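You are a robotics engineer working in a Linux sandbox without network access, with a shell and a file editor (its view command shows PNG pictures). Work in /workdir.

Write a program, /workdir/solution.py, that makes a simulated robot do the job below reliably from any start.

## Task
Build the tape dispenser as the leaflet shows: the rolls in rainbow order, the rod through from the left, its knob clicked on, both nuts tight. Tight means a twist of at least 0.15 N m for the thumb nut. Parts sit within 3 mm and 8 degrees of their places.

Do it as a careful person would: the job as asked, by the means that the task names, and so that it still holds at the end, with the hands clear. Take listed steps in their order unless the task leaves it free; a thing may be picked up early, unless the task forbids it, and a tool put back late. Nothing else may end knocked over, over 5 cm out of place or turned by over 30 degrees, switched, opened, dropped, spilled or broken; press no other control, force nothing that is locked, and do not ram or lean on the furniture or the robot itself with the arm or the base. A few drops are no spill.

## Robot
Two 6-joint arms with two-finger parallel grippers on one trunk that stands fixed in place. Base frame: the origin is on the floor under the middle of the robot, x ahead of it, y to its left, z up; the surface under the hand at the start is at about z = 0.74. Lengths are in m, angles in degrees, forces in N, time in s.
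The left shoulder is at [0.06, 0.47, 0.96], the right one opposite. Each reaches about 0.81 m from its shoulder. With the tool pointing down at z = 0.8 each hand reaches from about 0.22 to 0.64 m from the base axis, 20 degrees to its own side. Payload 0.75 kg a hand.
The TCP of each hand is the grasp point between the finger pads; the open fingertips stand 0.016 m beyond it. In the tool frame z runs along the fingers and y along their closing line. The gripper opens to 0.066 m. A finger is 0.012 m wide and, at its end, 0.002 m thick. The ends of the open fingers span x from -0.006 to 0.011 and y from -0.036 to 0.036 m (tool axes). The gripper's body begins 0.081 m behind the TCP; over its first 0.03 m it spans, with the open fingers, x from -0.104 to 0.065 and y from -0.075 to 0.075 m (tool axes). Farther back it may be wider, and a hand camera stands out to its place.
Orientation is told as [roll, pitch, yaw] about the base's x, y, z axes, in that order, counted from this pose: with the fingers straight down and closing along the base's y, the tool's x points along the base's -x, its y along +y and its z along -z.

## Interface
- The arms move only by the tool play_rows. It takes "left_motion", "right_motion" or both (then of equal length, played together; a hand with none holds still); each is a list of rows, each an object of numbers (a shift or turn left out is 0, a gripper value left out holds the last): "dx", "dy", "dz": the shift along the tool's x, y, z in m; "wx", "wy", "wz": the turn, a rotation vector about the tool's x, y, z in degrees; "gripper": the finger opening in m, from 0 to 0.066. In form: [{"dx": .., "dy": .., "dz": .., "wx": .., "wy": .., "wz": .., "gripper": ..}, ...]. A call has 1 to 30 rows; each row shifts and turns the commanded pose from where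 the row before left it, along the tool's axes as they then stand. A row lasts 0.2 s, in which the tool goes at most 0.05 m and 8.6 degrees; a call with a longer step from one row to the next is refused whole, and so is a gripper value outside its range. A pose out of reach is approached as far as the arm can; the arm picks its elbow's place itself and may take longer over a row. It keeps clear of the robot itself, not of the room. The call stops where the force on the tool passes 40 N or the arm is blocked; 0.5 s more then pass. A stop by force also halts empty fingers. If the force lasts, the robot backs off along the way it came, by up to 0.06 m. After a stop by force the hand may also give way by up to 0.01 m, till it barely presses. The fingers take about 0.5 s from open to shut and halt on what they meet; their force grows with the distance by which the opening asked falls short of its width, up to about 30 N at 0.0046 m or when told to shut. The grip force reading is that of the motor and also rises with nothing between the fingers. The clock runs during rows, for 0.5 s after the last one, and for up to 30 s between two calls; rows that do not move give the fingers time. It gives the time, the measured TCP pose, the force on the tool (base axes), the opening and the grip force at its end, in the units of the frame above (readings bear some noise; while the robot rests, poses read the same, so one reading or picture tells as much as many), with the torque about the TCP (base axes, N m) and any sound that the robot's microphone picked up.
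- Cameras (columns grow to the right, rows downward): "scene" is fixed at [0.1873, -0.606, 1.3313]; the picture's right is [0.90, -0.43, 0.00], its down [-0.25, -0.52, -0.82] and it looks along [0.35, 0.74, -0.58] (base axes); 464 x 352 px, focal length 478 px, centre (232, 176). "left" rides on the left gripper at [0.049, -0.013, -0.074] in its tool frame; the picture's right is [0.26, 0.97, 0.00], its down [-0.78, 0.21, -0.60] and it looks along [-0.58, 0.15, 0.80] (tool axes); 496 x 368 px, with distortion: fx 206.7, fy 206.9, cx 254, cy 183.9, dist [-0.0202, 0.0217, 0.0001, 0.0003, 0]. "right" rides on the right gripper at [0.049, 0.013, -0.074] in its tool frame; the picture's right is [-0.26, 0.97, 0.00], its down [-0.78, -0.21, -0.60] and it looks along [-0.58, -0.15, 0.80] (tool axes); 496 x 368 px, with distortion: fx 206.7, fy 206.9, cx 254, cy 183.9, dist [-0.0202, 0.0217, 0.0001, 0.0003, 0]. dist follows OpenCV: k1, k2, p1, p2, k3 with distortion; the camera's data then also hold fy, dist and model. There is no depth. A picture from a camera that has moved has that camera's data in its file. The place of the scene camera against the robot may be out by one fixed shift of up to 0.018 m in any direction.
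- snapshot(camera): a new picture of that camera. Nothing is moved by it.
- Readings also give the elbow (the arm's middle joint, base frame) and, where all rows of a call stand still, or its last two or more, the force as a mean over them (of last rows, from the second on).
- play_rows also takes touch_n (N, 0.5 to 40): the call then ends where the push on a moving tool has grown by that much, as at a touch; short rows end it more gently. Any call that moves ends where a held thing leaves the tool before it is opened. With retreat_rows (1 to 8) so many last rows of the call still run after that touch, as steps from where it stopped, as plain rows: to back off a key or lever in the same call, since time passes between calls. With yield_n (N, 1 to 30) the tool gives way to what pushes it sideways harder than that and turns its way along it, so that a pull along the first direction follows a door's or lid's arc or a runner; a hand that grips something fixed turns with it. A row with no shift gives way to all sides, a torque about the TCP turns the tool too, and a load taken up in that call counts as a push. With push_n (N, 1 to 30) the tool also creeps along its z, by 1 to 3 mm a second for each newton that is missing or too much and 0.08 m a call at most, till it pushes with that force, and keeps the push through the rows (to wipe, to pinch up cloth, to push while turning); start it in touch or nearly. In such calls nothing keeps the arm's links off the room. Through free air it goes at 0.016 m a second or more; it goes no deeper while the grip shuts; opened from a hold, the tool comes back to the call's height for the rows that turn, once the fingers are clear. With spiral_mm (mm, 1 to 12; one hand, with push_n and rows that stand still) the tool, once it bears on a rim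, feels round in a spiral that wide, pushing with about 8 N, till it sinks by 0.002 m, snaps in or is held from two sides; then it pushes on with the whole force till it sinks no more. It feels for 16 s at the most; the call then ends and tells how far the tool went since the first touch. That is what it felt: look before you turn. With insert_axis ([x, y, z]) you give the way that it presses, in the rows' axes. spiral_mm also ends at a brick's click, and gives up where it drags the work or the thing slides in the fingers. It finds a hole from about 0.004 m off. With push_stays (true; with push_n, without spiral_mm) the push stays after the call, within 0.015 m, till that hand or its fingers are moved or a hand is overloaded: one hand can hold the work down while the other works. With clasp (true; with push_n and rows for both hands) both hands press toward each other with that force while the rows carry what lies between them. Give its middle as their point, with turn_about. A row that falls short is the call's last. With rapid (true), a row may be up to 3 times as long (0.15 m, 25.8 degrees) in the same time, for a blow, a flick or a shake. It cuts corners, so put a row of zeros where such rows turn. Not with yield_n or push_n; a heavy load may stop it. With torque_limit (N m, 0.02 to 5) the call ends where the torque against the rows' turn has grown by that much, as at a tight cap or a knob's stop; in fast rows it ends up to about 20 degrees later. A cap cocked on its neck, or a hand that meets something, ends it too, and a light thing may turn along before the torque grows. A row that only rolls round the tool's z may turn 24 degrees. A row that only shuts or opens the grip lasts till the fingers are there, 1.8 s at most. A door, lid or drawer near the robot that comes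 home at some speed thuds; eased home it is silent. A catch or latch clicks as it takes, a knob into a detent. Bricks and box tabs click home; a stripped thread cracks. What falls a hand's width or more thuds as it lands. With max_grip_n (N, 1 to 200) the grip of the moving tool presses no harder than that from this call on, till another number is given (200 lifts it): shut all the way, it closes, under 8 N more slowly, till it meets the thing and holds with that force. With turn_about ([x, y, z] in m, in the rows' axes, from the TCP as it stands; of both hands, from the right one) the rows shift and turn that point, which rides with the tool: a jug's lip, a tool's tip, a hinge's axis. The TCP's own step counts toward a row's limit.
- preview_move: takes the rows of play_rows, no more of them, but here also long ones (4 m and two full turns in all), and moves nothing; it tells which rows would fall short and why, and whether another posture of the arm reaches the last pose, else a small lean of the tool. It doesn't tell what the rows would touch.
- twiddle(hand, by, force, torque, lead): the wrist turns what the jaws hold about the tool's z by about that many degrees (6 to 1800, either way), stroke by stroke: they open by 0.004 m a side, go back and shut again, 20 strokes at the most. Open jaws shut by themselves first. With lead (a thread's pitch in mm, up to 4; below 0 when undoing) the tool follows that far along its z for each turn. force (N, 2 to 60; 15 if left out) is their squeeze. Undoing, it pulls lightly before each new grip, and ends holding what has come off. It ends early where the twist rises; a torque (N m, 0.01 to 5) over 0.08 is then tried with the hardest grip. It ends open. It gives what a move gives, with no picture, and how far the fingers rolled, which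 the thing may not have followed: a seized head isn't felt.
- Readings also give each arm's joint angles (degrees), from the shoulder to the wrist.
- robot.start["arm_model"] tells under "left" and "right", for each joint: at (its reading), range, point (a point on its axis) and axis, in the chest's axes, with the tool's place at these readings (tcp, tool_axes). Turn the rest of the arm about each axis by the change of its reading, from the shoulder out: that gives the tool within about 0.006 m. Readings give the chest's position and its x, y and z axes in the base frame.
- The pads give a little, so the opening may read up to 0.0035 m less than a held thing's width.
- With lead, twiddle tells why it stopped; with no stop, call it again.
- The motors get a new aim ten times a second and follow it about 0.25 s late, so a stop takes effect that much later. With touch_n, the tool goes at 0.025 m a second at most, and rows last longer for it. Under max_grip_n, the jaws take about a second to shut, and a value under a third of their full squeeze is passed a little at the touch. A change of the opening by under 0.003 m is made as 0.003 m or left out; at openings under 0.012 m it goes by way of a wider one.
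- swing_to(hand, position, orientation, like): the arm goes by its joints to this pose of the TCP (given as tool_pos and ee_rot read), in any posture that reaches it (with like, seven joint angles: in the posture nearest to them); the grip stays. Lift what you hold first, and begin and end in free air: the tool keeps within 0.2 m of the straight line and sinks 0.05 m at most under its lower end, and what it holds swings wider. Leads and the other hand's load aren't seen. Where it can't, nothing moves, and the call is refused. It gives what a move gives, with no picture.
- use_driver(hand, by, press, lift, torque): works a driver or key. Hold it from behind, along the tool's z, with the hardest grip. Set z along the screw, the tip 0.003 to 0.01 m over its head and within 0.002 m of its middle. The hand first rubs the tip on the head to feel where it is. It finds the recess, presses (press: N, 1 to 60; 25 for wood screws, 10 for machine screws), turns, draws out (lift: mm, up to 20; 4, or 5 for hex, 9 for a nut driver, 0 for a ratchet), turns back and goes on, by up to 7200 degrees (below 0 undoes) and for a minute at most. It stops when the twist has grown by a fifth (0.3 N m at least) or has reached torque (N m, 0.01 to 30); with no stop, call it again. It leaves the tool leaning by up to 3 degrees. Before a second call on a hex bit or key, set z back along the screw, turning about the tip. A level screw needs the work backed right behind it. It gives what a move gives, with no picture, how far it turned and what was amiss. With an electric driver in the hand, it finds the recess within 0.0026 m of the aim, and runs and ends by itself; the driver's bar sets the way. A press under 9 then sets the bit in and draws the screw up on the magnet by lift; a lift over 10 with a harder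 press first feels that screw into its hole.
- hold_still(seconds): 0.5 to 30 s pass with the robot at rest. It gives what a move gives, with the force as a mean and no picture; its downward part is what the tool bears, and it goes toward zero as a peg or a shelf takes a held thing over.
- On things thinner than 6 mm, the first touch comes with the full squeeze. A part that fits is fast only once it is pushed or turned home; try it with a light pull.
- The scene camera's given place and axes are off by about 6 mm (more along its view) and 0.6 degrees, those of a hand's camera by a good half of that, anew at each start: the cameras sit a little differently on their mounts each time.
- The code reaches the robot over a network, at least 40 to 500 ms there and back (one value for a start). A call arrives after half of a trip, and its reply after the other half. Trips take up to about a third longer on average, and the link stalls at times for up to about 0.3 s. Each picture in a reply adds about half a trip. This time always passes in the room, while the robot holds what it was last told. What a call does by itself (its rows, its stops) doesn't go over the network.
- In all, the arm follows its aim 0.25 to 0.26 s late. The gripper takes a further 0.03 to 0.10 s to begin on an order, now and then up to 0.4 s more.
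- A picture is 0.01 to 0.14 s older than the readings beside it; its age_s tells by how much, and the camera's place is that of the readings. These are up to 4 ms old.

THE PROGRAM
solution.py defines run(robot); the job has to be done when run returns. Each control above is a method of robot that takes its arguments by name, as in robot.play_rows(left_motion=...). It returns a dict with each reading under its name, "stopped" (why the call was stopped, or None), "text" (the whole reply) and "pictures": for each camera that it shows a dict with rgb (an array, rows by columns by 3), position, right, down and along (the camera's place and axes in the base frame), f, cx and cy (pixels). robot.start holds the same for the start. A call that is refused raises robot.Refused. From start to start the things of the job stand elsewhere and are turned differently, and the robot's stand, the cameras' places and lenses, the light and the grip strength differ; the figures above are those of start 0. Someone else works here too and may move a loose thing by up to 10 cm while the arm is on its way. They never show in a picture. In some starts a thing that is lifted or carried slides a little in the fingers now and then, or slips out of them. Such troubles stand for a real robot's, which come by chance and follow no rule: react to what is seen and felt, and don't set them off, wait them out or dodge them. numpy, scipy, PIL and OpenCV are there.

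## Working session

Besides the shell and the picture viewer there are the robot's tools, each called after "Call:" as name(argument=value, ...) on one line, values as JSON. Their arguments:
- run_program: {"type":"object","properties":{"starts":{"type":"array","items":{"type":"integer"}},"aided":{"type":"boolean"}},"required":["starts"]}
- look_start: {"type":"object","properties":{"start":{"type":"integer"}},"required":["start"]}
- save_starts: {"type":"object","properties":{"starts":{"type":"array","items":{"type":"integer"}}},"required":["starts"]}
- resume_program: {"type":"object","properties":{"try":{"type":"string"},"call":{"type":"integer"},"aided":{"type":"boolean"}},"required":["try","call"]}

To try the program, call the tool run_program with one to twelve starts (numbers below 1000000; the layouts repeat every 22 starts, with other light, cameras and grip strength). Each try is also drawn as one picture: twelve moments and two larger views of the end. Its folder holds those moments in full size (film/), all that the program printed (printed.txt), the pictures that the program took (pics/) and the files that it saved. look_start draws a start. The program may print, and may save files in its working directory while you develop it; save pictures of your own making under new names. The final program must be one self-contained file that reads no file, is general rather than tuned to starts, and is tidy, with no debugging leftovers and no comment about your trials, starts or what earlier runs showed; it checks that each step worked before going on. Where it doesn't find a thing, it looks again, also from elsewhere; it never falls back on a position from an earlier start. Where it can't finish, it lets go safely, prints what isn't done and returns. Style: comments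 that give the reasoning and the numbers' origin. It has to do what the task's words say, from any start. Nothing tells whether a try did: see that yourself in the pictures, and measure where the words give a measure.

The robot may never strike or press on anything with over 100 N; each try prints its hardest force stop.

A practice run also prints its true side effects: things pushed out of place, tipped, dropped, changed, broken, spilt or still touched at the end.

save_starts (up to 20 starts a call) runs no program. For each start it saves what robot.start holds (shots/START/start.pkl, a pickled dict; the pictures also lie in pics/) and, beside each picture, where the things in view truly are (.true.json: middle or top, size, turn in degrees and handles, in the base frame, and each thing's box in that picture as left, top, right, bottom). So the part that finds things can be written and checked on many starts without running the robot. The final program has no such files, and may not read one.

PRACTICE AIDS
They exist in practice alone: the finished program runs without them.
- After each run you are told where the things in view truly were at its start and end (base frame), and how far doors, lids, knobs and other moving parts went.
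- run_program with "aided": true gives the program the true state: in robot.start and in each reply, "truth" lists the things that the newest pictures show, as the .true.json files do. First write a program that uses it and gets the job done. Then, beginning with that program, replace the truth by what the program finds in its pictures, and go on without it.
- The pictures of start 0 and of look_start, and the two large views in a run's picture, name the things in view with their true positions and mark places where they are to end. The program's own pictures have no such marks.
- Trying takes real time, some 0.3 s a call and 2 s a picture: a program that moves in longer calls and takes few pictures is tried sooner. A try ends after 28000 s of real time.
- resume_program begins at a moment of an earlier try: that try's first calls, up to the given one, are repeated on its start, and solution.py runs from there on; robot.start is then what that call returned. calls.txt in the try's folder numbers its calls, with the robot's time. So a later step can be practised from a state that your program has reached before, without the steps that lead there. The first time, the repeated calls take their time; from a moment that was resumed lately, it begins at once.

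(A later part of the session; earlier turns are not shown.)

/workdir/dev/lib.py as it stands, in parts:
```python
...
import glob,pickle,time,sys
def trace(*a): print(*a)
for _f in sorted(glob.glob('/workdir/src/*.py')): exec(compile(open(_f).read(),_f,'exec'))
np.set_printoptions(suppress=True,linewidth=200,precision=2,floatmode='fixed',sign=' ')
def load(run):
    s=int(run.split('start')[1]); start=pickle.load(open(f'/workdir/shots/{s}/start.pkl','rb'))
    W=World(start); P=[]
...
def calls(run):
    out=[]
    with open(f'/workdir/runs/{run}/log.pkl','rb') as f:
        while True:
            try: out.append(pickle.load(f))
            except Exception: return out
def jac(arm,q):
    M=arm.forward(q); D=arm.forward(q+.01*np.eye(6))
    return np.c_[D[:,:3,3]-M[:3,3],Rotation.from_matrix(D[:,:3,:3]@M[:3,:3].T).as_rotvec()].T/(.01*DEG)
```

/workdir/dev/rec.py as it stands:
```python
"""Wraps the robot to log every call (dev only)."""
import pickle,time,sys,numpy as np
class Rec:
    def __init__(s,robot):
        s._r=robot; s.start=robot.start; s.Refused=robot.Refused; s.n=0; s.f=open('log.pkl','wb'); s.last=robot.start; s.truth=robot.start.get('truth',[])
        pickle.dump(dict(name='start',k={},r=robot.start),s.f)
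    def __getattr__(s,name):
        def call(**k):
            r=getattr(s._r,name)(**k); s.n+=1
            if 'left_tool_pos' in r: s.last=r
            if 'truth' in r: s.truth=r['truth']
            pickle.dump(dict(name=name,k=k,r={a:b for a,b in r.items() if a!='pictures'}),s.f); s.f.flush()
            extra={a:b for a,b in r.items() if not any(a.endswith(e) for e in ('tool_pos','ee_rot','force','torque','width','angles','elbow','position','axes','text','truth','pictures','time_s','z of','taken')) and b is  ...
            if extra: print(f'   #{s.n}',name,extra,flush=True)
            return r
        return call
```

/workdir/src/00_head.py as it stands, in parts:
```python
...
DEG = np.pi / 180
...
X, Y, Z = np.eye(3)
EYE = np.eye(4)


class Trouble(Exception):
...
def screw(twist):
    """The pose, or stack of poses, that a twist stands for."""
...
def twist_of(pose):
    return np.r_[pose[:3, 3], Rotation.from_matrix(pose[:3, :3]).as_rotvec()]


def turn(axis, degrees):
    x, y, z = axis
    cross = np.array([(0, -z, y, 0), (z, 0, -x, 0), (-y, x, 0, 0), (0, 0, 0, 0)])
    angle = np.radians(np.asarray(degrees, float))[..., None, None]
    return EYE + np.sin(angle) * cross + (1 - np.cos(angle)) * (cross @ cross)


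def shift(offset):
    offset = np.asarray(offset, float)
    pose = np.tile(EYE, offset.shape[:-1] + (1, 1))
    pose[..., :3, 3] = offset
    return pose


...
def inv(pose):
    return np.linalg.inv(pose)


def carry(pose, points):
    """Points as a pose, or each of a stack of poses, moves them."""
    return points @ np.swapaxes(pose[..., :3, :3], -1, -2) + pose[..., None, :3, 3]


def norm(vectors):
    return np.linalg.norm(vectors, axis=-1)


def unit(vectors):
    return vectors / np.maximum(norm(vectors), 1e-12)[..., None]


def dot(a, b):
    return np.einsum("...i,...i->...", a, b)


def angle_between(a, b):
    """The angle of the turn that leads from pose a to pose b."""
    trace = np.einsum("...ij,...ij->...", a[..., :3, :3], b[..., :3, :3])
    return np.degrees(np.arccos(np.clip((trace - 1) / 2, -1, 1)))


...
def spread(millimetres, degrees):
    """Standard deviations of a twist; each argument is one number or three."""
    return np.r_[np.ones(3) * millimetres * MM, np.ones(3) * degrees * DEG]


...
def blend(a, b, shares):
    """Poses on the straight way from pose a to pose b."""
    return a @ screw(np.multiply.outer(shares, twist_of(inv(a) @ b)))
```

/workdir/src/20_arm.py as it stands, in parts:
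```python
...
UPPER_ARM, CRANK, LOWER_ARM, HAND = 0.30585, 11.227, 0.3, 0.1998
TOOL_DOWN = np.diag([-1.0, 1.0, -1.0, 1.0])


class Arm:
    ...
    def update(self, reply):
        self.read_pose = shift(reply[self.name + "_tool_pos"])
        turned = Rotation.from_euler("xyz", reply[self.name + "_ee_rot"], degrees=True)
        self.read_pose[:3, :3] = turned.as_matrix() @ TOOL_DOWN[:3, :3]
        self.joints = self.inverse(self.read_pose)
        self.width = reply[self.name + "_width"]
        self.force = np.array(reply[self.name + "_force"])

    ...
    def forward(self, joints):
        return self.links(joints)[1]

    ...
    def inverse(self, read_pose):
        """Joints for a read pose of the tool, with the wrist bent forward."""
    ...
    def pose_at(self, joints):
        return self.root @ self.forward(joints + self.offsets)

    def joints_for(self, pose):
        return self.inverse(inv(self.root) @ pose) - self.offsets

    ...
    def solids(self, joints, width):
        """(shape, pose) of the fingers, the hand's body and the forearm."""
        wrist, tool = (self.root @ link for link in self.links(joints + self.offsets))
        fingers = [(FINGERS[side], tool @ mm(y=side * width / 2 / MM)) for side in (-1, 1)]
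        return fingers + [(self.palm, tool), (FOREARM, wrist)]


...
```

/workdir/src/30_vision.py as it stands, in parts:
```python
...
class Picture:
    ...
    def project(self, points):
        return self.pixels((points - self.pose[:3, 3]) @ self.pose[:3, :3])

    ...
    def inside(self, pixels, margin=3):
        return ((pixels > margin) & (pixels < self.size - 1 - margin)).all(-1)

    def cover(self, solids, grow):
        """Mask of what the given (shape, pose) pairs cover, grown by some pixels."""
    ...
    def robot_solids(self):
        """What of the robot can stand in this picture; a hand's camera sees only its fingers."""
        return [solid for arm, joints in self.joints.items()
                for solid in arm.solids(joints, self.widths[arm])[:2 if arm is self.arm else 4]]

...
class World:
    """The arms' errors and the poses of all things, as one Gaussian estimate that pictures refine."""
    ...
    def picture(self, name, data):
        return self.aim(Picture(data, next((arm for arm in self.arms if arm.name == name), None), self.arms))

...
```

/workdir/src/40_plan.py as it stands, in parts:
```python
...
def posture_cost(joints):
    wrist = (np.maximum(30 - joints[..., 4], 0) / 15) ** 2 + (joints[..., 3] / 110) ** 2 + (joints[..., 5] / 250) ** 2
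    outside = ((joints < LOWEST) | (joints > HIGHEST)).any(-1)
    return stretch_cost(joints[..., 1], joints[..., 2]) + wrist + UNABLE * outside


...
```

View /workdir/start0/pics/000_scene.png

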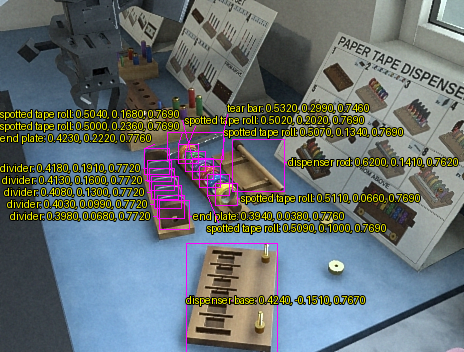

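```bash
cd /workdir && cat truth.py && ls shots/0 shots/0/pics runs runs/005_start0 | head -80 && python3 -c "
import json
for f in ['scene']:
    d=json.load(open('shots/0/pics/000_%s.true.json'%f))
    print(type(d)); 
    for t in (d if isinstance(d,list) else d['things']): print(t)
"
```

```text
import json,sys
def truth(i):
    out=[]
    for c in ['scene','left','right']:
        for t in json.load(open(f'shots/{i}/pics/000_{c}.true.json'))['things']:
            if not any(o['name']==t['name'] and o['centre']==t['centre'] for o in out): out.append(t)
    return out
if __name__=='__main__':
    import pickle
    names=set()
    for i in range(22):
        T=truth(i)
        d=pickle.load(open(f'shots/{i}/start.pkl','rb'))
        print('---',i,d['chest position'],d['arm_model']['left']['point'][1],d['pictures']['scene']['position'],d['pictures']['left']['f'])
        for t in T:
            names.add(t['name'])
            if t['name']=='divider': continue
            if t['name']=='spotted tape roll' and t['centre'][2]-T[0]['foot_top_z'][0]>0.026 and i>0 and T[0]['name']=='dispenser base': continue
            print('  ',t['name'][-9:],t['centre'],t['yaw'],t['tilt'],t['foot_top_z'][0], end=';')
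        print()
    print(names)
runs:
003_start0
004_start0
004_start7
005_start0
005_start11
005_start21
005_start8
006_start0
006_start10
006_start7
007_start0
008_start0
009_start0
009_start11
009_start8
010_start0
010_start11
010_start8
011_start0
011_start11

runs/005_start0:
calls.txt
film
film.png
log.pkl
out.txt
pics
printed.txt
solution.py
things.pkl

shots/0:
pics
start.pkl

shots/0/pics:
000_left.json
000_left.png
000_left.true.json
000_right.json
000_right.png
000_right.true.json
000_scene.json
000_scene.png
000_scene.true.json
<class 'dict'>
{'name': 'dispenser base', 'centre': [0.424, -0.151, 0.767], 'size': [0.19, 0.12, 0.054], 'yaw': 57.0, 'tilt': 0, 'foot_top_z': [0.74, 0.794], 'box': [186, 243, 277, 352]}
{'name': 'end plate', 'centre': [0.423, 0.222, 0.776], 'size': [0.009, 0.05, 0.062], 'yaw': -99.0, 'tilt': 0, 'foot_top_z': [0.745, 0.807], 'box': [144, 148, 169, 174]}
{'name': 'end plate', 'centre': [0.394, 0.038, 0.776], 'size': [0.009, 0.05, 0.062], 'yaw': -99.0, 'tilt': 0, 'foot_top_z': [0.745, 0.807], 'box': [159, 200, 189, 229]}
{'name': 'divider', 'centre': [0.418, 0.191, 0.772], 'size': [0.004, 0.05, 0.054], 'yaw': -99.0, 'tilt': 0, 'foot_top_z': [0.745, 0.799], 'box': [147, 160, 171, 181]}
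{'name': 'divider', 'centre': [0.413, 0.16, 0.772], 'size': [0.004, 0.05, 0.054], 'yaw': -99.0, 'tilt': 0, 'foot_top_z': [0.745, 0.799], 'box': [149, 168, 174, 190]}
{'name': 'divider', 'centre': [0.408, 0.13, 0.772], 'size': [0.004, 0.05, 0.054], 'yaw': -99.0, 'tilt': 0, 'foot_top_z': [0.745, 0.799], 'box': [151, 176, 178, 199]}
{'name': 'divider', 'centre': [0.403, 0.099, 0.772], 'size': [0.004, 0.05, 0.054], 'yaw': -99.0, 'tilt': 0, 'foot_top_z': [0.745, 0.799], 'box': [154, 185, 181, 208]}
{'name': 'divider', 'centre': [0.398, 0.068, 0.772], 'size': [0.004, 0.05, 0.054], 'yaw': -99.0, 'tilt': 0, 'foot_top_z': [0.745, 0.799], 'box': [157, 195, 184, 218]}
{'name': 'spotted tape roll', 'centre': [0.507, 0.134, 0.769], 'size': [0.015, 0.042, 0.042], 'yaw': -86.0, 'tilt': 0, 'foot_top_z': [0.748, 0.79], 'box': [199, 166, 220, 187]}
{'name': 'spotted tape roll', 'centre': [0.5, 0.236, 0.769], 'size': [0.015, 0.042, 0.042], 'yaw': -86.0, 'tilt': 0, 'foot_top_z': [0.748, 0.79], 'box': [178, 144, 198, 163]}
{'name': 'spotted tape roll', 'centre': [0.511, 0.066, 0.769], 'size': [0.015, 0.042, 0.042], 'yaw': -86.0, 'tilt': 0, 'foot_top_z': [0.748, 0.79], 'box': [215, 183, 237, 205]}
{'name': 'spotted tape roll', 'centre': [0.502, 0.202, 0.769], 'size': [0.015, 0.042, 0.042], 'yaw': -86.0, 'tilt': 0, 'foot_top_z': [0.748, 0.79], 'box': [185, 151, 205, 171]}
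{'name': 'spotted tape roll', 'centre': [0.509, 0.1, 0.769], 'size': [0.015, 0.042, 0.042], 'yaw': -86.0, 'tilt': 0, 'foot_top_z': [0.748, 0.79], 'box': [207, 174, 229, 195]}
{'name': 'spotted tape roll', 'centre': [0.504, 0.168, 0.769], 'size': [0.015, 0.042, 0.042], 'yaw': -86.0, 'tilt': 0, 'foot_top_z': [0.748, 0.79], 'box': [192, 158, 213, 179]}
{'name': 'dispenser rod', 'centre': [0.62, 0.141, 0.762], 'size': [0.022, 0.022, 0.202], 'yaw': -179.0, 'tilt': 90, 'foot_top_z': [0.75, 0.774], 'box': [232, 139, 284, 191]}
{'name': 'tear bar', 'centre': [0.532, 0.299, 0.746], 'size': [0.17, 0.018, 0.012], 'yaw': -169.0, 'tilt': 0, 'foot_top_z': [0.74, 0.752], 'box': [167, 132, 223, 159]}
```

```bash
cd /workdir && python3 truth.py | cut -c1-700 | head -50; ./m 4 1 - shots/{1,2,3,4,5,6,7,8,9,10,11,12}/pics/000_scene.png
```

```text
--- 0 [-0.0001, 0.0001, 0.9602] [0.06, 0.47, 0.0] [ 0.1873 -0.606   1.3313] 206.7
   nser base [0.424, -0.151, 0.767] 57.0 0 0.74;   end plate [0.423, 0.222, 0.776] -99.0 0 0.745;   end plate [0.394, 0.038, 0.776] -99.0 0 0.745;   tape roll [0.507, 0.134, 0.769] -86.0 0 0.748;   tape roll [0.5, 0.236, 0.769] -86.0 0 0.748;   tape roll [0.511, 0.066, 0.769] -86.0 0 0.748;   tape roll [0.502, 0.202, 0.769] -86.0 0 0.748;   tape roll [0.509, 0.1, 0.769] -86.0 0 0.748;   tape roll [0.504, 0.168, 0.769] -86.0 0 0.748;   enser rod [0.62, 0.141, 0.762] -179.0 90 0.75;   tear bar [0.532, 0.299, 0.746] -169.0 0 0.74;
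--- 1 [0.0001, -0.0001, 0.96] [0.06, 0.47, 0.0] [0.1679 0.7821 1.7617] 206.7
   nser base [0.417, -0.133, 0.767] 63.0 0 0.74;   end plate [0.412, 0.229, 0.776] -107.0 0 0.745;   end plate [0.358, 0.051, 0.776] -107.0 0 0.745;   tape roll [0.602, 0.274, 0.747] -83.0 90 0.74;   tape roll [0.407, 0.304, 0.747] 92.0 90 0.74;   enser rod [0.627, 0.113, 0.762] 175.0 90 0.75;   tear bar [0.581, 0.118, 0.762] -95.0 0 0.756;
--- 2 [-0.0, 0.0001, 0.9599] [0.06, 0.47, 0.0] [ 0.303  -0.6873  1.4177] 206.7
   nser base [0.399, -0.216, 0.767] -41.0 0 0.74;   end plate [0.398, 0.154, 0.776] -92.0 0 0.745;   end plate [0.392, -0.032, 0.776] -92.0 0 0.745;   tape roll [0.557, 0.221, 0.76] 136.0 105 0.735;   enser rod [0.641, 0.051, 0.762] -173.0 90 0.75;   tear bar [0.595, 0.046, 0.762] -83.0 0 0.756;
--- 3 [-0.0001, 0.0001, 0.96] [0.06, 0.47, 0.0] [0.1331 0.8407 1.7394] 206.7
   nser base [0.428, -0.132, 0.767] -61.0 0 0.74;   end plate [0.339, 0.261, 0.776] -79.0 0 0.745;   end plate [0.374, 0.078, 0.776] -79.0 0 0.745;   tape roll [0.553, 0.256, 0.747] -20.0 90 0.74;   tape roll [0.481, 0.3, 0.747] -19.0 90 0.74;   enser rod [0.631, 0.09, 0.762] 176.0 90 0.75;   tear bar [0.584, 0.094, 0.762] -94.0 0 0.756;
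--- 4 [0.0001, 0.0001, 0.96] [0.06, 0.47, 0.0] [ 0.1344 -0.6532  1.3839] 206.7
   nser base [0.347, -0.204, 0.767] -158.0 0 0.74;   end plate [0.403, 0.137, 0.776] -109.0 0 0.745;   end plate [0.344, -0.039, 0.776] -109.0 0 0.745;   enser rod [0.643, 0.042, 0.762] -170.0 90 0.75;   tear bar [0.597, 0.035, 0.762] -80.0 0 0.756;
--- 5 [-0.0, 0.0001, 0.9599] [0.06, 0.47, 0.0] [0.0721 0.9047 1.5437] 206.7
   nser base [0.418, -0.219, 0.767] 20.0 0 0.74;   end plate [0.434, 0.243, 0.776] -92.0 0 0.745;   end plate [0.426, 0.057, 0.776] -92.0 0 0.745;   tape roll [0.511, 0.316, 0.747] -95.0 90 0.74;   tape roll [0.546, 0.016, 0.761] -5.0 18 0.735;   tape roll [0.548, 0.265, 0.761] 74.0 16 0.735;   enser rod [0.647, 0.173, 0.762] -177.0 90 0.75;   tear bar [0.347, 0.07, 0.746] 83.0 0 0.74;
--- 6 [-0.0001, 0.0001, 0.9599] [0.06, 0.47, 0.0] [ 0.2812 -0.7012  1.3716] 206.7
   nser base [0.382, -0.092, 0.767] 25.0 0 0.74;   end plate [0.393, 0.255, 0.776] -112.0 0 0.745;   end plate [0.324, 0.083, 0.776] -112.0 0 0.745;   tape roll [0.625, -0.01, 0.761] 156.0 19 0.734;   enser rod [0.638, 0.122, 0.762] 178.0 90 0.75;   tear bar [0.591, 0.125, 0.762] -92.0 0 0.756;
--- 7 [0.0001, -0.0001, 0.9601] [0.06, 0.47, 0.0] [0.192  0.5461 1.5225] 206.7
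   nser base [0.394, -0.132, 0.767] 130.0 0 0.74;   end plate [0.298, 0.243, 0.776] -71.0 0 0.745;   end plate [0.358, 0.067, 0.776] -71.0 0 0.745;   tape roll [0.463, 0.292, 0.747] -63.0 90 0.74;   tape roll [0.559, 0.302, 0.747] 0.0 90 0.74;   enser rod [0.64, 0.115, 0.762] 177.0 90 0.75;   tear bar [0.589, 0.149, 0.762] -83.0 0 0.756;
--- 8 [0.0, 0.0, 0.96] [0.06, 0.47, 0.0] [0.3389 0.5401 1.4339] 206.7
   nser base [0.452, -0.238, 0.767] -104.0 0 0.74;   end plate [0.311, 0.064, 0.776] -99.0 0 0.745;   end plate [0.283, -0.12, 0.776] -99.0 0 0.745;   tape roll [0.395, 0.185, 0.747] -118.0 90 0.74;   tape roll [0.602, 0.144, 0.747] 122.0 90 0.74;   tape roll [0.468, 0.066, 0.761] 11.0 4 0.739;   enser rod [0.612, -0.013, 0.762] 180.0 90 0.75;   tear bar [0.588, -0.287, 0.757] -86.0 8 0.74;
--- 9 [-0.0002, 0.0002, 0.9599] [0.06, 0.47, 0.0] [ 0.1599 -0.5722  1.3553] 206.7
   nser base [0.46, -0.131, 0.767] -107.0 0 0.74;   end plate [0.397, 0.215, 0.776] -129.0 0 0.745;   end plate [0.279, 0.071, 0.776] -129.0 0 0.745;   tape roll [0.413, 0.306, 0.747] -70.0 90 0.74;   enser rod [0.628, 0.14, 0.762] 175.0 90 0.75;   tear bar [0.582, 0.145, 0.762] -95.0 0 0.756;
--- 10 [-0.0, -0.0, 0.9601] [0.06, 0.47, 0.0] [0.1034 1.0758 1.5456] 206.7
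   nser base [0.492, -0.085, 0.767] 2.0 0 0.74;   end plate [0.322, 0.209, 0.776] -55.0 0 0.745;   end plate [0.428, 0.056, 0.776] -55.0 0 0.745;   tape roll [0.427, 0.298, 0.747] -126.0 90 0.74;   tape roll [0.551, 0.328, 0.761] -100.0 5 0.738;   enser rod [0.698, 0.21, 0.762] 170.0 90 0.75;   tear bar [0.652, 0.219, 0.762] -100.0 0 0.756;
--- 11 [-0.0001, -0.0, 0.9599] [0.06, 0.47, 0.0] [ 0.3787 -0.6738  1.4965] 206.7
   nser base [0.422, -0.265, 0.767] -70.0 0 0.74;   end plate [0.428, 0.121, 0.776] -94.0 0 0.745;   end plate [0.416, -0.064, 0.776] -94.0 0 0.745;   tape roll [0.636, 0.136, 0.747] -170.0 90 0.74;   enser rod [0.638, -0.103, 0.762] -177.0 90 0.75;   tear bar [0.592, -0.105, 0.762] -87.0 0 0.756;
--- 12 [0.0002, 0.0002, 0.96] [0.06, 0.47, 0.0] [0.2069 0.8495 1.6823] 206.7
   nser base [0.424, -0.165, 0.767] -102.0 0 0.74;   end plate [0.317, 0.157, 0.776] -51.0 0 0.745;   end plate [0.434, 0.013, 0.776] -51.0 0 0.745;   tape roll [0.56, 0.252, 0.747] 47.0 90 0.74;   enser rod [0.688, 0.104, 0.762] -167.0 90 0.75;   tear bar [0.642, 0.094, 0.762] -77.0 0 0.756;
--- 13 [0.0001, 0.0001, 0.9602] [0.06, 0.47, 0.0] [0.1265 1.2628 1.8462] 206.7
   nser base [0.371, -0.081, 0.767] 16.0 0 0.74;   end plate [0.394, 0.225, 0.776] -85.0 0 0.745;   end plate [0.41, 0.04, 0.776] -85.0 0 0.745;   tape roll [0.348, 0.297, 0.747] -149.0 90 0.74;   tape roll [0.575, 0.269, 0.747] 153.0 90 0.74;   enser rod [0.63, 0.101, 0.762] -179.0 90 0.75;   tear bar [0.583, 0.102, 0.762] -89.0 0 0.756;
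--- 14 [-0.0, -0.0001, 0.96] [0.06, 0.47, 0.0] [0.2201 0.6779 1.8574] 206.7
   nser base [0.462, -0.155, 0.767] 154.0 0 0.74;   end plate [0.414, 0.225, 0.776] -110.0 0 0.745;   end plate [0.351, 0.05, 0.776] -110.0 0 0.745;   tape roll [0.476, 0.323, 0.761] 9.0 132 0.731;   tape roll [0.66, 0.276, 0.747] 10.0 90 0.74;   enser rod [0.624, 0.118, 0.762] -179.0 90 0.75;   tear bar [0.578, 0.172, 0.761] 93.0 11 0.74;
--- 15 [-0.0003, -0.0001, 0.9602] [0.06, 0.47, 0.0] [-0.1176 -0.6326  1.7641] 206.7
   nser base [0.393, -0.206, 0.767] 19.0 0 0.74;   end plate [0.386, 0.11, 0.776] -121.0 0 0.745;   end plate [0.29, -0.049, 0.776] -121.0 0 0.745;   tape roll [0.416, 0.186, 0.747] -28.0 90 0.74;   enser rod [0.619, 0.011, 0.762] -177.0 90 0.75;   tear bar [0.572, 0.01, 0.762] -87.0 0 0.756;
--- 16 [-0.0001, 0.0, 0.96] [0.06, 0.47, 0.0] [0.2384 0.7736 1.6691] 206.7
   nser base [0.457, -0.164, 0.767] -95.0 0 0.74;   end plate [0.397, 0.168, 0.776] -114.0 0 0.745;   end plate [0.322, -0.002, 0.776] -114.0 0 0.745;   tape roll [0.668, 0.262, 0.747] 177.0 90 0.74;   enser rod [0.674, 0.097, 0.762] -178.0 90 0.75;   tear bar [0.627, 0.096, 0.762] -88.0 0 0.756;
--- 17 [-0.0002, -0.0, 0.9601] [0.06, 0.47, 0.0] [0.1273 0.6458 1.3858] 206.7
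   nser base [0.368, -0.139, 0.767] 163.0 0 0.74;   end plate [0.413, 0.192, 0.776] -102.0 0 0.745;   end plate [0.375, 0.01, 0.776] -102.0 0 0.745;   tape roll [0.309, 0.269, 0.747] 137.0 90 0.74;   enser rod [0.641, 0.139, 0.762] 177.0 90 0.75;   tear bar [0.575, 0.291, 0.746] -176.0 0 0.74;
--- 18 [0.0001, -0.0, 0.9598] [0.06, 0.47, 0.0] [ 0.1506 -0.619   1.3023] 206.7
   nser base [0.416, -0.136, 0.767] -154.0 0 0.74;   end plate [0.346, 0.253, 0.776] -76.0 0 0.745;   end plate [0.393, 0.073, 0.776] -76.0 0 0.745;   tape roll [0.626, 0.29, 0.747] 54.0 90 0.74;   tape roll [0.519, 0.289, 0.747] 171.0 90 0.74;   enser rod [0.635, 0.128, 0.762] -170.0 90 0.75;   tear bar [0.588, 0.122, 0.762] -80.0 0 0.756;
--- 19 [0.0, -0.0, 0.9601] [0.06, 0.47, 0.0] [0.3336 0.5283 1.5135] 206.7
   nser base [0.449, -0.207, 0.767] -64.0 0 0.74;   end plate [0.415, 0.157, 0.776] -92.0 0 0.745;   end plate [0.409, -0.029, 0.776] -92.0 0 0.745;   enser rod [0.635, 0.186, 0.762] 178.0 90 0.75;   tear bar [0.348, 0.01, 0.746] -90.0 0 0.74;
--- 20 [0.0001, -0.0002, 0.96] [0.06, 0.47, 0.0] [0.0721 0.5909 1.3396] 206.7
   nser base [0.455, -0.192, 0.767] 174.0 0 0.74;   end plate [0.424, 0.166, 0.776] -92.0 0 0.745;   end plate [0.417, -0.02, 0.776] -92.0 0 0.745;   tape roll [0.458, 0.252, 0.747] 9.0 90 0.74;   tape roll [0.593, 0.229, 0.747] 122.0 90 0.74;   enser rod [0.64, 0.061, 0.762] 178.0 90 0.75;   tear bar [0.346, 0.242, 0.746] -83.0 0 0.74;
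--- 21 [-0.0001, -0.0, 0.9599] [0.06, 0.47, 0.0] [ 0.2912 -0.0151  1.7392] 206.7
   nser base [0.407, -0.13, 0.767] 118.0 0 0.74;   end plate [0.312, 0.201, 0.776] -69.0 0 0.745;   end plate [0.377, 0.026, 0.776] -69.0 0 0.745;   tape roll [0.297, 0.282, 0.747] 21.0 90 0.74;   tape roll [0.364, 0.293, 0.747] 68.0 90 0.74;   enser rod [0.641, 0.148, 0.762] 174.0 90 0.75;   tear bar [0.566, -0.087, 0.746] 72.0 0 0.74;
{'tear bar', 'spotted tape roll', 'divider', 'end plate', 'dispenser rod', 'dispenser base'}
```

View /workdir/tmp/a.png

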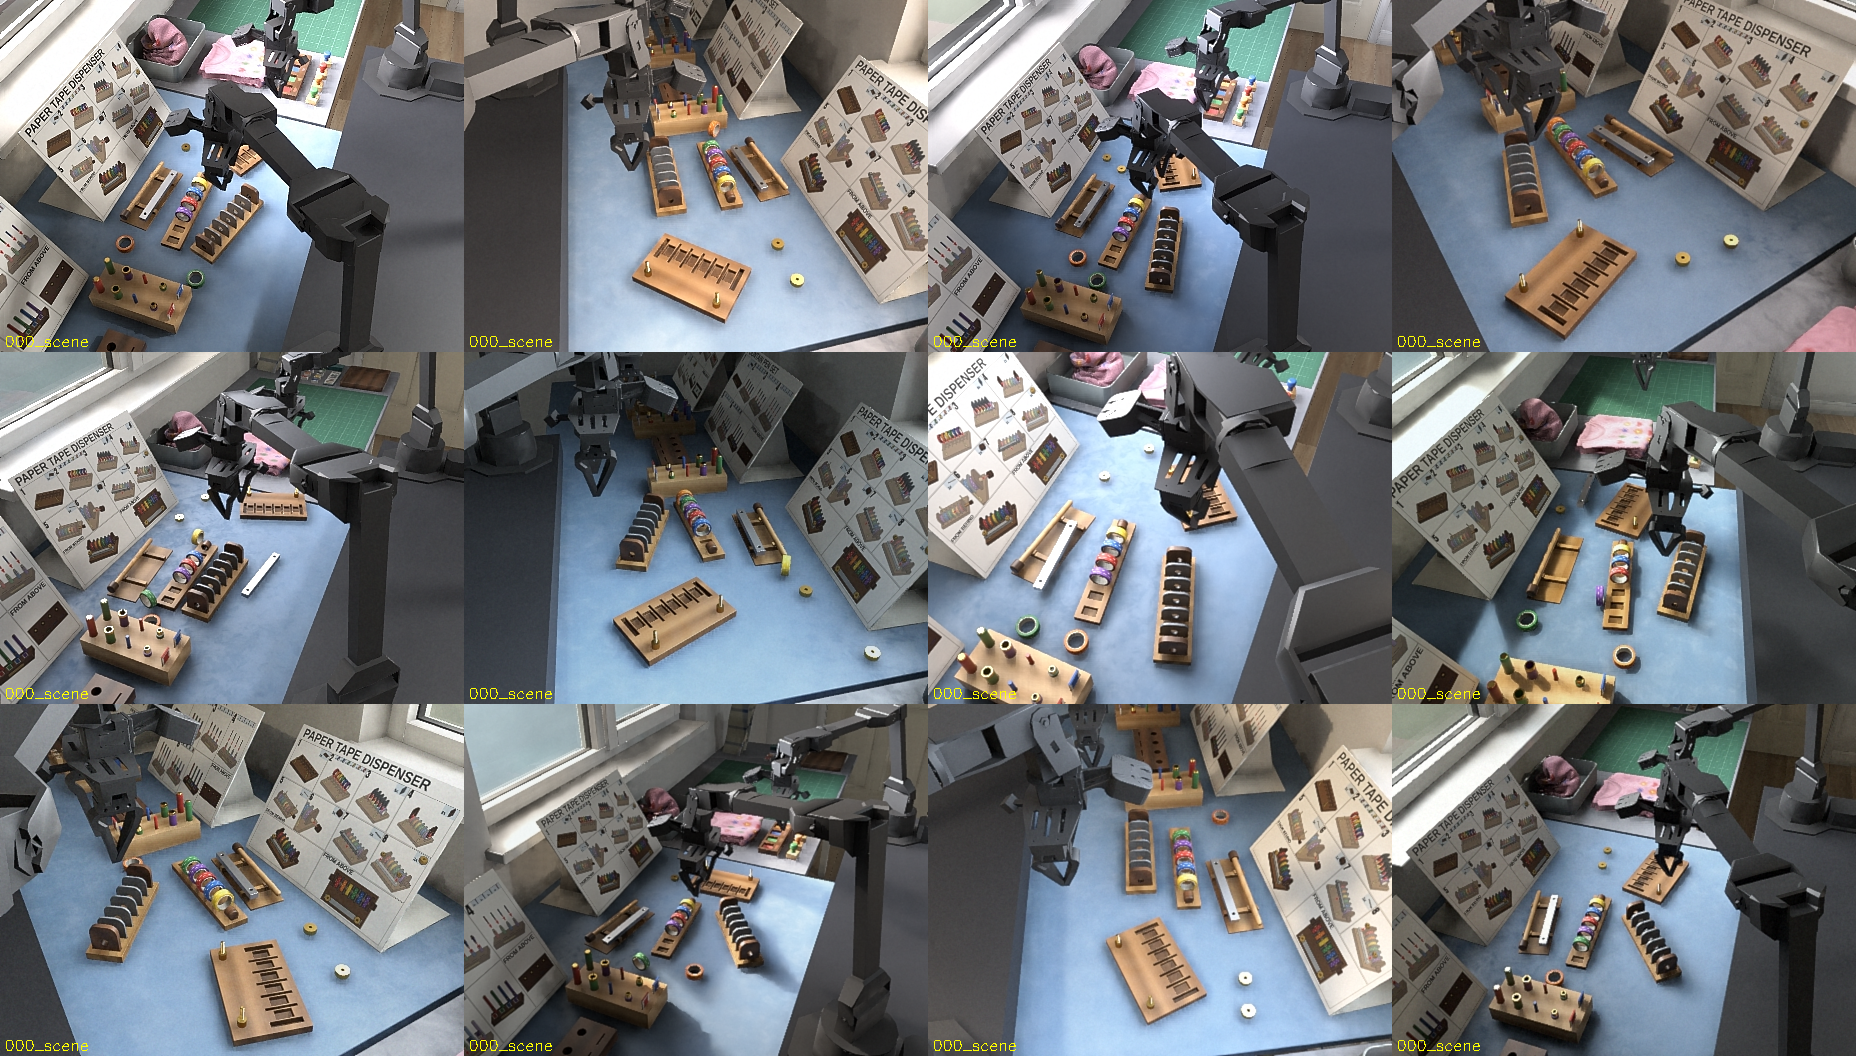

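```bash
cd /workdir && cat runs/005_start0/solution.py | head -70; ls runs/005_start0/pics | wc -l
```

```text
import sys; sys.path.insert(0,'/workdir/dev')
from bot import *
def run(robot):
    b=Bot(robot); sys.stdout=open('out.txt','w')
    try: main(b)
    finally: b.save(); sys.stdout.flush()
def main(b):
    np.set_printoptions(suppress=True,linewidth=200)
    TT=list(b.truth)
    def get(n): return [t for t in TT if t['name']==n]
    home={h:T(rpy([0,0,0]),[0.33,-0.3*SG[h],1.0]) for h in SG}
    for h in SG: b.go(h,home[h])
    b.snap('scene')
    rng=np.random.default_rng(1)
    def look(h,c,d0,d1,n):
        for k in range(n):
            for it in range(1500):
                r=[rng.uniform(-35,35),rng.uniform(-40,35),SG[h]*rng.uniform(-60,120)]
                M=look_at(h,c,r,rng.uniform(d0,d1+it*1e-4))
                if ok(h,M,4) and M[2,3]>0.85 and M[0,3]<0.66 and M[0,3]>0.3 and M[1,3]<0.3:
                    b.go(h,M,still=1); b.snap(h)
                    for t in b.truth:
                        if not any(t['centre']==o['centre'] for o in TT): TT.append(t)
                    break
    rod=np.array(get('dispenser rod')[0]['centre'])
    h='right'
    look(h,get('dispenser base')[0]['centre'],.18,.25,8)
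    look(h,min([t['centre'] for t in get('end plate')],key=lambda c:c[1]),.13,.18,3)
    look(h,[0.6,-0.15,0.75],.2,.25,2)
    for t in get('thumb nut'): look(h,t['centre'],.13,.18,2)
    look(h,min([t['centre'] for t in get('spotted tape roll')],key=lambda c:c[1]),.13,.18,3)
    if get('tear bar')[0]['centre'][1]<0: look(h,get('tear bar')[0]['centre'],.13,.2,4)
    b.go(h,home[h]); h='left'
    look(h,get('dispenser base')[0]['centre'],.2,.3,3)
    for t in get('end plate')+get('divider')[2:3]: look(h,t['centre'],.13,.2,2)
    for t in get('spotted tape roll'): look(h,t['centre'],.13,.2,1)
    look(h,rod+[0,.07,0],.13,.2,3); look(h,rod,.13,.2,2)
    if get('tear bar')[0]['centre'][1]>0: look(h,get('tear bar')[0]['centre'],.13,.2,4)
    b.go(h,home[h])
    pickle.dump(TT,open('things.pkl','wb'))
    if abs(rod[1]-0.141)<0.002:
        for h in SG:
            b.go(h,T(rpy([0,0,0]),[0.33,-0.3*SG[h],0.92]))
            for w in (0.066,0.045,0.025,0.012,0.0): b.grip(h,w); b.snap(h)
            b.grip(h,0.066)
        b.go('right',T(rz(80)@ry(-45)@R0,[0.38,-0.09,0.99]))
        for yaw in (0,-45,-90,-135,-180+1):
            b.go('left',T(rpy([0,0,yaw]),[0.40,0.12,0.92]),still=1); b.snap('right')
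        b.snap('scene')
120
```

```bash
cd /workdir && python3 - <<'E'
import re
s=open('src/20_arm.py').read(); s=s.replace("TOOL_DOWN = np.diag([-1.0, 1.0, -1.0, 1.0])\n",""); open('src/20_arm.py','w').write(s)
s=open('src/00_head.py').read(); s=s.replace("EYE = np.eye(4)\n","EYE = np.eye(4)\nTOOL_DOWN = np.diag([-1.0, 1.0, -1.0, 1.0])\n"); open('src/00_head.py','w').write(s)
s=open('src/50_motion.py').read(); s=re.sub(r'def blend.*?\n\n\nclass','class',s,flags=re.S); open('src/50_motion.py','w').write(s)
E
cat > dev/surveyopt.py <<'E'
import sys; sys.path.insert(0,'/workdir/dev')
from lib import *
st=pickle.load(open('/workdir/shots/0/start.pkl','rb')); W=World(st); a=W.arms[0]
p=W.picture('left',st['pictures']['left']); hid=p.cover(p.robot_solids()[:2],6)
C=np.array(list(itertools.product((.3,.4,.5,.55),(-.2,-.1,0,.1,.2,.3,.4),(-15,0,20,40),(-25,0,25),(-135,-90,-45,0,45,90,135))))
def pose(C):
    ah=np.degrees(np.arctan2(C[:,1]-.47,C[:,0]-.06))
    return shift(np.c_[C[:,:2],0*ah+.92])@turn(Z,ah)@turn(Y,-C[:,2])@turn(X,C[:,3])@TOOL_DOWN@turn(Z,C[:,4])
M=pose(C); q=a.joints_for(M); ok=posture_cost(q)<1.6
pts=np.hstack([carry(P,h.corners) for s,P in a.solids(q,WIDE) for h in s.hulls]); ok&=(pts[...,2].min(1)>.885)&(pts[...,0].max(1)<.61)
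C,M,q=C[ok],M[ok],q[ok]; print(len(C))
x,y=np.mgrid[.26:.73:.03,-.42:.421:.03]; G=np.stack([x,y,0*x+.75],-1)
I=[]
for m in M:
    p.pose=m@a.mount; u=p.project(G); v=p.inside(u,15); uu=np.where(v[...,None],u,0).astype(int); v&=~hid[uu[...,1],uu[...,0]]
    s=G-p.pose[:3,3]; d=norm(s); s=unit(s)
    i=(np.eye(3)-s[...,None]*s[...,None,:])*(v*s[...,2]**2*(.3/d)**2)[...,None,None]
    F=np.diag([1,-1,1]); I.append((i+F@i[:,::-1]@F).astype('f4'))
I=np.array(I); sel=[]
def div(S,k): # wrist diversity
    f=lambda q:np.c_[np.ones(len(q)),np.cos(q[:,5]*DEG),np.sin(q[:,5]*DEG),q[:,3]/40,q[:,4]/30]
    A=f(q[S]).T@f(q[S])+.1*np.eye(5); g=f(q); return np.log(1+dot(g@inv(A),g))
for it in range(30):
    if len(sel)==10: sel.pop(0)
    T=I[sel].sum(0)+.03*np.eye(3,dtype='f4')
    sel.append(int((np.log(np.linalg.det(I+T)).mean((1,2))+.06*div(sel,0)).argmax()))
T=I[sel].sum(0); print(np.linalg.eigvalsh(T)[::2,:15:2,0])
w=np.array([1,1,1,1,1,1.]); D=np.abs((q[sel][:,None]-q[sel])*w).max(-1)
home=a.joints_for(shift((.3,.42,1.02))@TOOL_DOWN); H=np.abs(q[sel]-home).max(-1)
rng=np.random.default_rng(0); o=list(range(10)); L=lambda o:H[o[0]]+H[o[-1]]+D[o[:-1],o[1:]].sum()
for it in range(20000):
    i,j=sorted(rng.integers(0,11,2)); n=o[:i]+o[i:j][::-1]+o[j:]
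    if L(n)<L(o)+rng.exponential(20*(1-it/20000)): o=n
print(L(o),home)
for k in o: print(C[sel[k]].tolist(),q[sel[k]].round())
E
python3 dev/surveyopt.py; cat > tmp/kp.py <<'E'
import sys; sys.path.insert(0,'/workdir/dev')
from lib import *
rows=[]
for run in ['009_start0','009_start8','010_start0','010_start8','011_start0','011_start11']:
    L=calls(run); W=World(L[0]['r'])
    for l in L[1:]:
        r=l['r']
        if 'left_tool_pos' not in r: continue
        for a in W.arms:
            a.update(r); m=l['k'].get(a.name+'_motion')
            if l['name']!='play_rows' and l['k'].get('hand')==a.name: a.command=None
            if m and a.command is not None:
                for w in m: a.command=a.command@screw(np.array([w.get(k,0) for k in("dx","dy","dz","wx","wy","wz")])*spread(1000,1))
                if r['stopped'] or len(l['k'])>1 and 'max_grip_n' not in l['k']: a.command=None
                else: rows.append(np.r_[a.inverse(a.command)-a.joints,jac(a,a.joints).T@np.r_[a.force,r[a.name+'_wrist_torque']],a.joints])
R=np.array(rows); print(len(R))
for j in range(6):
    A=np.c_[R[:,j],np.ones(len(R))]; c=np.linalg.lstsq(A,R[:,6+j],rcond=None)[0]; print(j,c.round(3).tolist(),'res',np.std(A@c-R[:,6+j]).round(3),'sd',R[:,j].std().round(2))
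E
python3 tmp/kp.py
```

```text
1052
[[ 0.08  0.36  0.28  0.57  0.75  0.77  1.03  1.02]
 [ 0.54  0.65  0.46  1.05  1.07  1.04  1.64  1.36]
 [ 0.39  0.45  0.75  1.03  1.49  1.25  1.63  1.78]
 [ 0.46  0.93  1.10  1.62  1.48  1.30  1.85  1.52]
 [ 0.54  0.92  0.97  1.53  1.62  1.60  1.30  1.02]
 [ 0.53  0.66  0.86  0.95  1.17  1.24  1.25  0.95]
 [ 0.31  0.51  0.44  0.49  0.74  0.62  0.73  0.89]
 [ 0.19  0.17  0.20  0.27  0.31  0.52  0.69  0.69]]
668.9200106707393 [ 11.79 -20.98 118.99  -0.00  81.98  11.79]
[0.55, 0.1, 20.0, 0.0, -135.0] [ 37.00  43.00  53.00  -0.00  64.00 135.00]
[0.4, 0.1, 40.0, 0.0, -135.0] [  47.00   13.00  111.00    0.00   16.00  135.00]
[0.3, 0.1, -15.0, 0.0, -45.0] [57.00 30.00 74.00 -0.00 90.00 45.00]
[0.3, 0.3, 20.0, -25.0, -45.0] [ 15.00 -10.00 136.00  40.00  52.00  -4.00]
[0.4, 0.3, -15.0, -25.0, 0.0] [ 15.00  21.00  94.00  22.00  85.00 -13.00]
[0.5, 0.3, -15.0, 25.0, 90.0] [ 30.00  38.00  64.00 -22.00  96.00 -83.00]
[0.5, 0.4, 0.0, 0.0, 90.0] [  9.00  21.00  88.00  -0.00  71.00 -90.00]
[0.55, 0.0, 40.0, 0.0, 135.0] [  44.00   46.00   55.00   -0.00   39.00 -135.00]
[0.55, 0.2, 20.0, 25.0, 135.0] [  38.00   34.00   73.00  -32.00   62.00 -108.00]
[0.4, 0.2, 40.0, 25.0, 135.0] [ 53.00   7.00 122.00 -66.00  38.00 -60.00]
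224
0 [-0.677, -0.026] res 0.428 sd 0.14
1 [-1.815, -0.719] res 1.66 sd 0.98
2 [-6.046, 0.558] res 2.309 sd 0.33
3 [-0.084, -0.037] res 0.274 sd 0.37
4 [-0.338, -0.201] res 1.709 sd 0.29
5 [-0.017, -0.005] res 0.047 sd 0.36
```

```bash
cd /workdir && cat > src/50_motion.py <<'E'
# ---------------------------------------------------------------------------- motion

# Friction holds each joint until its command leads it by this much (degrees, from the readings).
FRICTION = np.array([0.15, 0.9, 0.33, 0.14, 0.15, 0.14])
# A joint that is made to move at all stops about this far from where it should.
SCATTER = np.array([0.04, 0.2, 0.12, 0.07, 0.08, 0.1])
LONGEST_ROW = spread(48, 8.4)[[0, 3]]


class Rig:
    """Moves the arms to where they are really meant to be, in spite of their friction and sag."""

    def __init__(self, robot):
        self.robot = robot
        self.world = World(robot.start)
        self.arms = self.world.arms

    def call(self, name, **arguments):
        reply = getattr(self.robot, name)(**arguments)
        for arm in self.arms:
            arm.update(reply)
        return reply

    def snapshot(self, arm):
        name = arm.name if arm else "scene"
        picture = self.world.picture(name, self.robot.snapshot(camera=name)["pictures"][name])
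        trace_picture(self, picture)
        return picture

    def play(self, commands, width=None, **options):
        """Send joint commands, one a row, to one arm or both."""
        count = max(len(joints) for joints in commands.values())
        poses = np.stack([np.r_[[arm.command], arm.forward(joints[np.minimum(np.arange(count), len(joints) - 1)])]
                          for arm, joints in commands.items()], 1)
        steps = []
        for moves in inv(poses[:-1]) @ poses[1:]:
            parts = int(max((norm(twist_of(move).reshape(2, 3)) / LONGEST_ROW).max() for move in moves)) + 1
            stops = np.stack([blend(EYE, move, np.linspace(0, 1, parts + 1)) for move in moves], 1)
            steps.extend(inv(stops[:-1]) @ stops[1:])
        for first in range(0, len(steps), 30):
            motions = {}
            for k, arm in enumerate(commands):
                rows = motions[arm.name + "_motion"] = []
                for step in steps[first:first + 30]:
                    numbers = (twist_of(step[k]) / spread(1000, 1)).round(8).tolist()
                    rows.append(dict(zip(("dx", "dy", "dz", "wx", "wy", "wz"), numbers)))
                    arm.command = arm.command @ step[k]
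                if width is not None:
                    rows[0]["gripper"] = float(width)
            reply = self.call("play_rows", **motions, **options)
            if reply["stopped"]:
                for arm in commands:
                    arm.command = arm.read_pose
                break
        return reply

    def lead(self, arm, path):
        """Commands that make the joints follow a path: each is pulled ahead the way it has to go."""
        pull = np.clip((arm.inverse(arm.command) - arm.joints - arm.sag(arm.joints)) / FRICTION, -0.5, 0.5)
        commands, passed = [], arm.joints
        for joints in path:
            going = np.abs(joints - passed) > 0.015
            pull = np.where(going, np.sign(joints - passed), pull)
            passed = np.where(going, joints, passed)
            commands.append(joints + arm.sag(joints) + pull * FRICTION)
        return np.array(commands)

    def follow(self, paths, free=True, **options):
        before = {arm: arm.joints for arm in paths}
        commands = {arm: self.lead(arm, path) for arm, path in paths.items()}
        reply = self.play(commands, **options)
        if free and not reply["stopped"]:
            for arm, path in paths.items():
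                pull = (commands[arm][-1] - path[-1] - arm.sag(path[-1])) / FRICTION
                trace_move(arm, before[arm], path, commands[arm], pull)
                short = np.clip(path[-1] - arm.joints, -FRICTION, FRICTION)
                arm.trim = arm.trim + np.where(np.abs(pull) > 0.99, 0.15 * short, 0)
        return reply

    def pace(self, arm, path, speed):
        """Joints a row apart along a dense path, at up to this speed (mm a second) and easing out."""
        poses = arm.forward(path)
        lengths = np.maximum(norm(np.diff(poses[:, :3, 3], axis=0)) / MM, 4.5 * angle_between(poses[:-1], poses[1:]))
        lengths = np.r_[0, np.cumsum(lengths + 1e-6)]
        shares = np.linspace(0, 1, int(1.25 * lengths[-1] / (0.2 * speed)) + 3)[1:]
        marks = lengths[-1] * np.r_[0.6 * shares + 0.4 * np.sin(shares * np.pi / 2) ** 2, 1]
        return np.stack([np.interp(marks, lengths, joint) for joint in path.T], -1)

    def glide(self, arm, goal, speed=60.0, **options):
        """Go straight."""
        path = arm.joints_for(blend(arm.pose, goal, np.linspace(0, 1, 40)))
        return self.follow({arm: self.pace(arm, path, speed)}, **options)

    def grip(self, arm, width, **options):
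        return self.call("play_rows", **{arm.name + "_motion": [{"gripper": float(width)}]}, **options)

    def settle(self, arm, goal, frame, limits, rounds=8):
        """Bring a frame that rides on the tool within limits (a twist in its axes) of where the goal puts it.

        Each joint that is moved adds its scatter, so only those are moved that pay their way.
        """
        choices = np.array(list(itertools.product((0, 1), repeat=6)))[1:]
        for _ in range(rounds):
            back = inv(arm.pose @ frame)
            miss = twist_of(back @ goal @ frame) / limits
            if np.abs(miss).max() < 1:
                return True
            slopes = np.array([twist_of(back @ pose @ frame) for pose in arm.pose_at(arm.joints + 0.01 * np.eye(6))])
            slopes = slopes.T / 0.01 / limits[:, None] * choices[:, None]
            steps = np.linalg.pinv(slopes) @ miss
            expected = norm(dot(slopes, steps[:, None]) - miss) ** 2 + ((slopes * SCATTER) ** 2).sum((1, 2))
            self.follow({arm: arm.joints + np.outer((0.5, 1, 1), steps[expected.argmin()])})
        return False
E
python3 - <<'E'
s=open('/workdir/dev/lib.py').read()
s=s.replace("def trace(*a): print(*a)\n","""def trace(*a): print(*a)
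def trace_picture(rig,p): p.i=rig.robot.n
def trace_move(arm,before,path,commands,pull):
    with open('moves.pkl','ab') as f: pickle.dump((arm.name,before,path,commands,pull,arm.joints),f)
""")
open('/workdir/dev/lib.py','w').write(s)
E
cat > solution.py <<'E'
import sys; sys.path.insert(0,'/workdir/dev')
from lib import *
from rec import Rec
SURVEY=[(.55,.1,20,0,-135),(.4,.1,40,0,-135),(.3,.1,-15,0,-45),(.3,.3,20,-25,-45),(.4,.3,-15,-25,0),(.5,.3,-15,25,90),(.5,.4,0,0,90),(.55,0,40,0,135),(.55,.2,20,25,135),(.4,.2,40,25,135)]
def run(robot):
    sys.stdout=open('out.txt','w',buffering=1)
    R=Rec(robot); rig=Rig(R); W=rig.world; P=[]
    PARK=np.array([5,-25,120,0,80,0.])
    def go(d):
        r=rig.follow({a:rig.pace(a,np.linspace(a.joints,q,60),170) for a,q in d.items()})
    go({a:PARK for a in W.arms}); P.append(rig.snapshot(None))
    for a in W.arms:
        for x,y,t,l,r in SURVEY:
            go({a:W.arms[0].joints_for(shift((x,y,.92))@turn(Z,np.degrees(np.arctan2(y-.47,x-.06)))@turn(Y,-t)@turn(X,l)@TOOL_DOWN@turn(Z,r))})
            P.append(rig.snapshot(a))
        go({a:PARK})
    pickle.dump((W,P),open('survey.pkl','wb'))
E
```

```text
(no output)
```

Call:
run_program(starts=[1,5], aided=true)

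```text
start 1: the program ran to its end; ended at 84 s after 44 calls; force stops 0; side effects: none; picture: runs/012_start1/film.png
truly, at the start (base frame, m): dispenser base middle [0.417, -0.133, 0.767], turned 63.0 degrees; end plate middle [0.412, 0.229, 0.776], turned -107.0 degrees; end plate middle [0.358, 0.051, 0.776], turned -107.0 degrees; divider middle [0.403, 0.199, 0.772], turned -107.0 degrees; divider middle [0.394, 0.17, 0.772], turned -107.0 degrees; divider middle [0.385, 0.14, 0.772], turned -107.0 degrees; divider middle [0.376, 0.11, 0.772], turned -107.0 degrees; divider middle [0.367, 0.081, 0.772], turned -107.0 degrees; spotted tape roll middle [0.494, 0.126, 0.769], turned -91.0 degrees; spotted tape roll middle [0.602, 0.274, 0.747], turned -83.0 degrees; spotted tape roll middle [0.493, 0.058, 0.769], turned -91.0 degrees; spotted tape roll middle [0.407, 0.304, 0.747], turned 92.0 degrees; spotted tape roll middle [0.494, 0.092, 0.769], turned -91.0 degrees; spotted tape roll middle [0.495, 0.16, 0.769], turned -91.0 degrees; dispenser rod middle [0.627, 0.113, 0.762], turned 175.0 degrees; tear bar middle [0.581, 0.118, 0.762], turned -95.0 degrees
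truly, at the end (base frame, m): dispenser base middle [0.417, -0.133, 0.767], turned 63.0 degrees; end plate middle [0.412, 0.229, 0.776], turned -107.0 degrees; end plate middle [0.358, 0.051, 0.776], turned -107.0 degrees; divider middle [0.403, 0.199, 0.772], turned -107.0 degrees; divider middle [0.394, 0.17, 0.772], turned -107.0 degrees; divider middle [0.385, 0.14, 0.772], turned -107.0 degrees; divider middle [0.376, 0.11, 0.772], turned -107.0 degrees; divider middle [0.367, 0.081, 0.772], turned -107.0 degrees; spotted tape roll middle [0.494, 0.126, 0.769], turned -91.0 degrees; spotted tape roll middle [0.602, 0.274, 0.747], turned -83.0 degrees; spotted tape roll middle [0.493, 0.058, 0.769], turned -91.0 degrees; spotted tape roll middle [0.407, 0.304, 0.747], turned 92.0 degrees; spotted tape roll middle [0.494, 0.092, 0.769], turned -91.0 degrees; spotted tape roll middle [0.495, 0.16, 0.769], turned -91.0 degrees; dispenser rod middle [0.627, 0.113, 0.762], turned 175.0 degrees; tear bar middle [0.581, 0.118, 0.762], turned -95.0 degrees

start 5: the program ran to its end; ended at 108 s after 44 calls; force stops 0; side effects: none; picture: runs/012_start5/film.png
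truly, at the start (base frame, m): dispenser base middle [0.418, -0.219, 0.767], turned 20.0 degrees; end plate middle [0.434, 0.243, 0.776], turned -92.0 degrees; end plate middle [0.426, 0.057, 0.776], turned -92.0 degrees; divider middle [0.433, 0.212, 0.772], turned -92.0 degrees; divider middle [0.431, 0.181, 0.772], turned -92.0 degrees; divider middle [0.43, 0.15, 0.772], turned -92.0 degrees; divider middle [0.429, 0.119, 0.772], turned -92.0 degrees; divider middle [0.427, 0.088, 0.772], turned -92.0 degrees; spotted tape roll middle [0.51, 0.14, 0.769], turned -90.0 degrees; spotted tape roll middle [0.511, 0.316, 0.747], turned -95.0 degrees; spotted tape roll middle [0.546, 0.016, 0.761], turned -5.0 degrees; spotted tape roll middle [0.548, 0.265, 0.761], turned 74.0 degrees; spotted tape roll middle [0.51, 0.106, 0.769], turned -90.0 degrees; spotted tape roll middle [0.51, 0.174, 0.769], turned -90.0 degrees; dispenser rod middle [0.647, 0.173, 0.762], turned -177.0 degrees; tear bar middle [0.347, 0.07, 0.746], turned 83.0 degrees
truly, at the end (base frame, m): dispenser base middle [0.418, -0.219, 0.767], turned 20.0 degrees; end plate middle [0.434, 0.243, 0.776], turned -92.0 degrees; end plate middle [0.426, 0.057, 0.776], turned -92.0 degrees; divider middle [0.433, 0.212, 0.772], turned -92.0 degrees; divider middle [0.431, 0.181, 0.772], turned -92.0 degrees; divider middle [0.43, 0.15, 0.772], turned -92.0 degrees; divider middle [0.429, 0.119, 0.772], turned -92.0 degrees; divider middle [0.427, 0.088, 0.772], turned -92.0 degrees; spotted tape roll middle [0.51, 0.14, 0.769], turned -90.0 degrees; spotted tape roll middle [0.511, 0.316, 0.747], turned -95.0 degrees; spotted tape roll middle [0.546, 0.016, 0.761], turned -5.0 degrees; spotted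 tape roll middle [0.548, 0.265, 0.761], turned 74.0 degrees; spotted tape roll middle [0.51, 0.106, 0.769], turned -90.0 degrees; spotted tape roll middle [0.51, 0.174, 0.769], turned -90.0 degrees; dispenser rod middle [0.647, 0.173, 0.762], turned -177.0 degrees; tear bar middle [0.347, 0.07, 0.746], turned 83.0 degrees
```

```bash
cd /workdir && ./m 5 0.7 - $(ls runs/012_start5/pics/*.png | tail -20)
```

```text
(no output)
```

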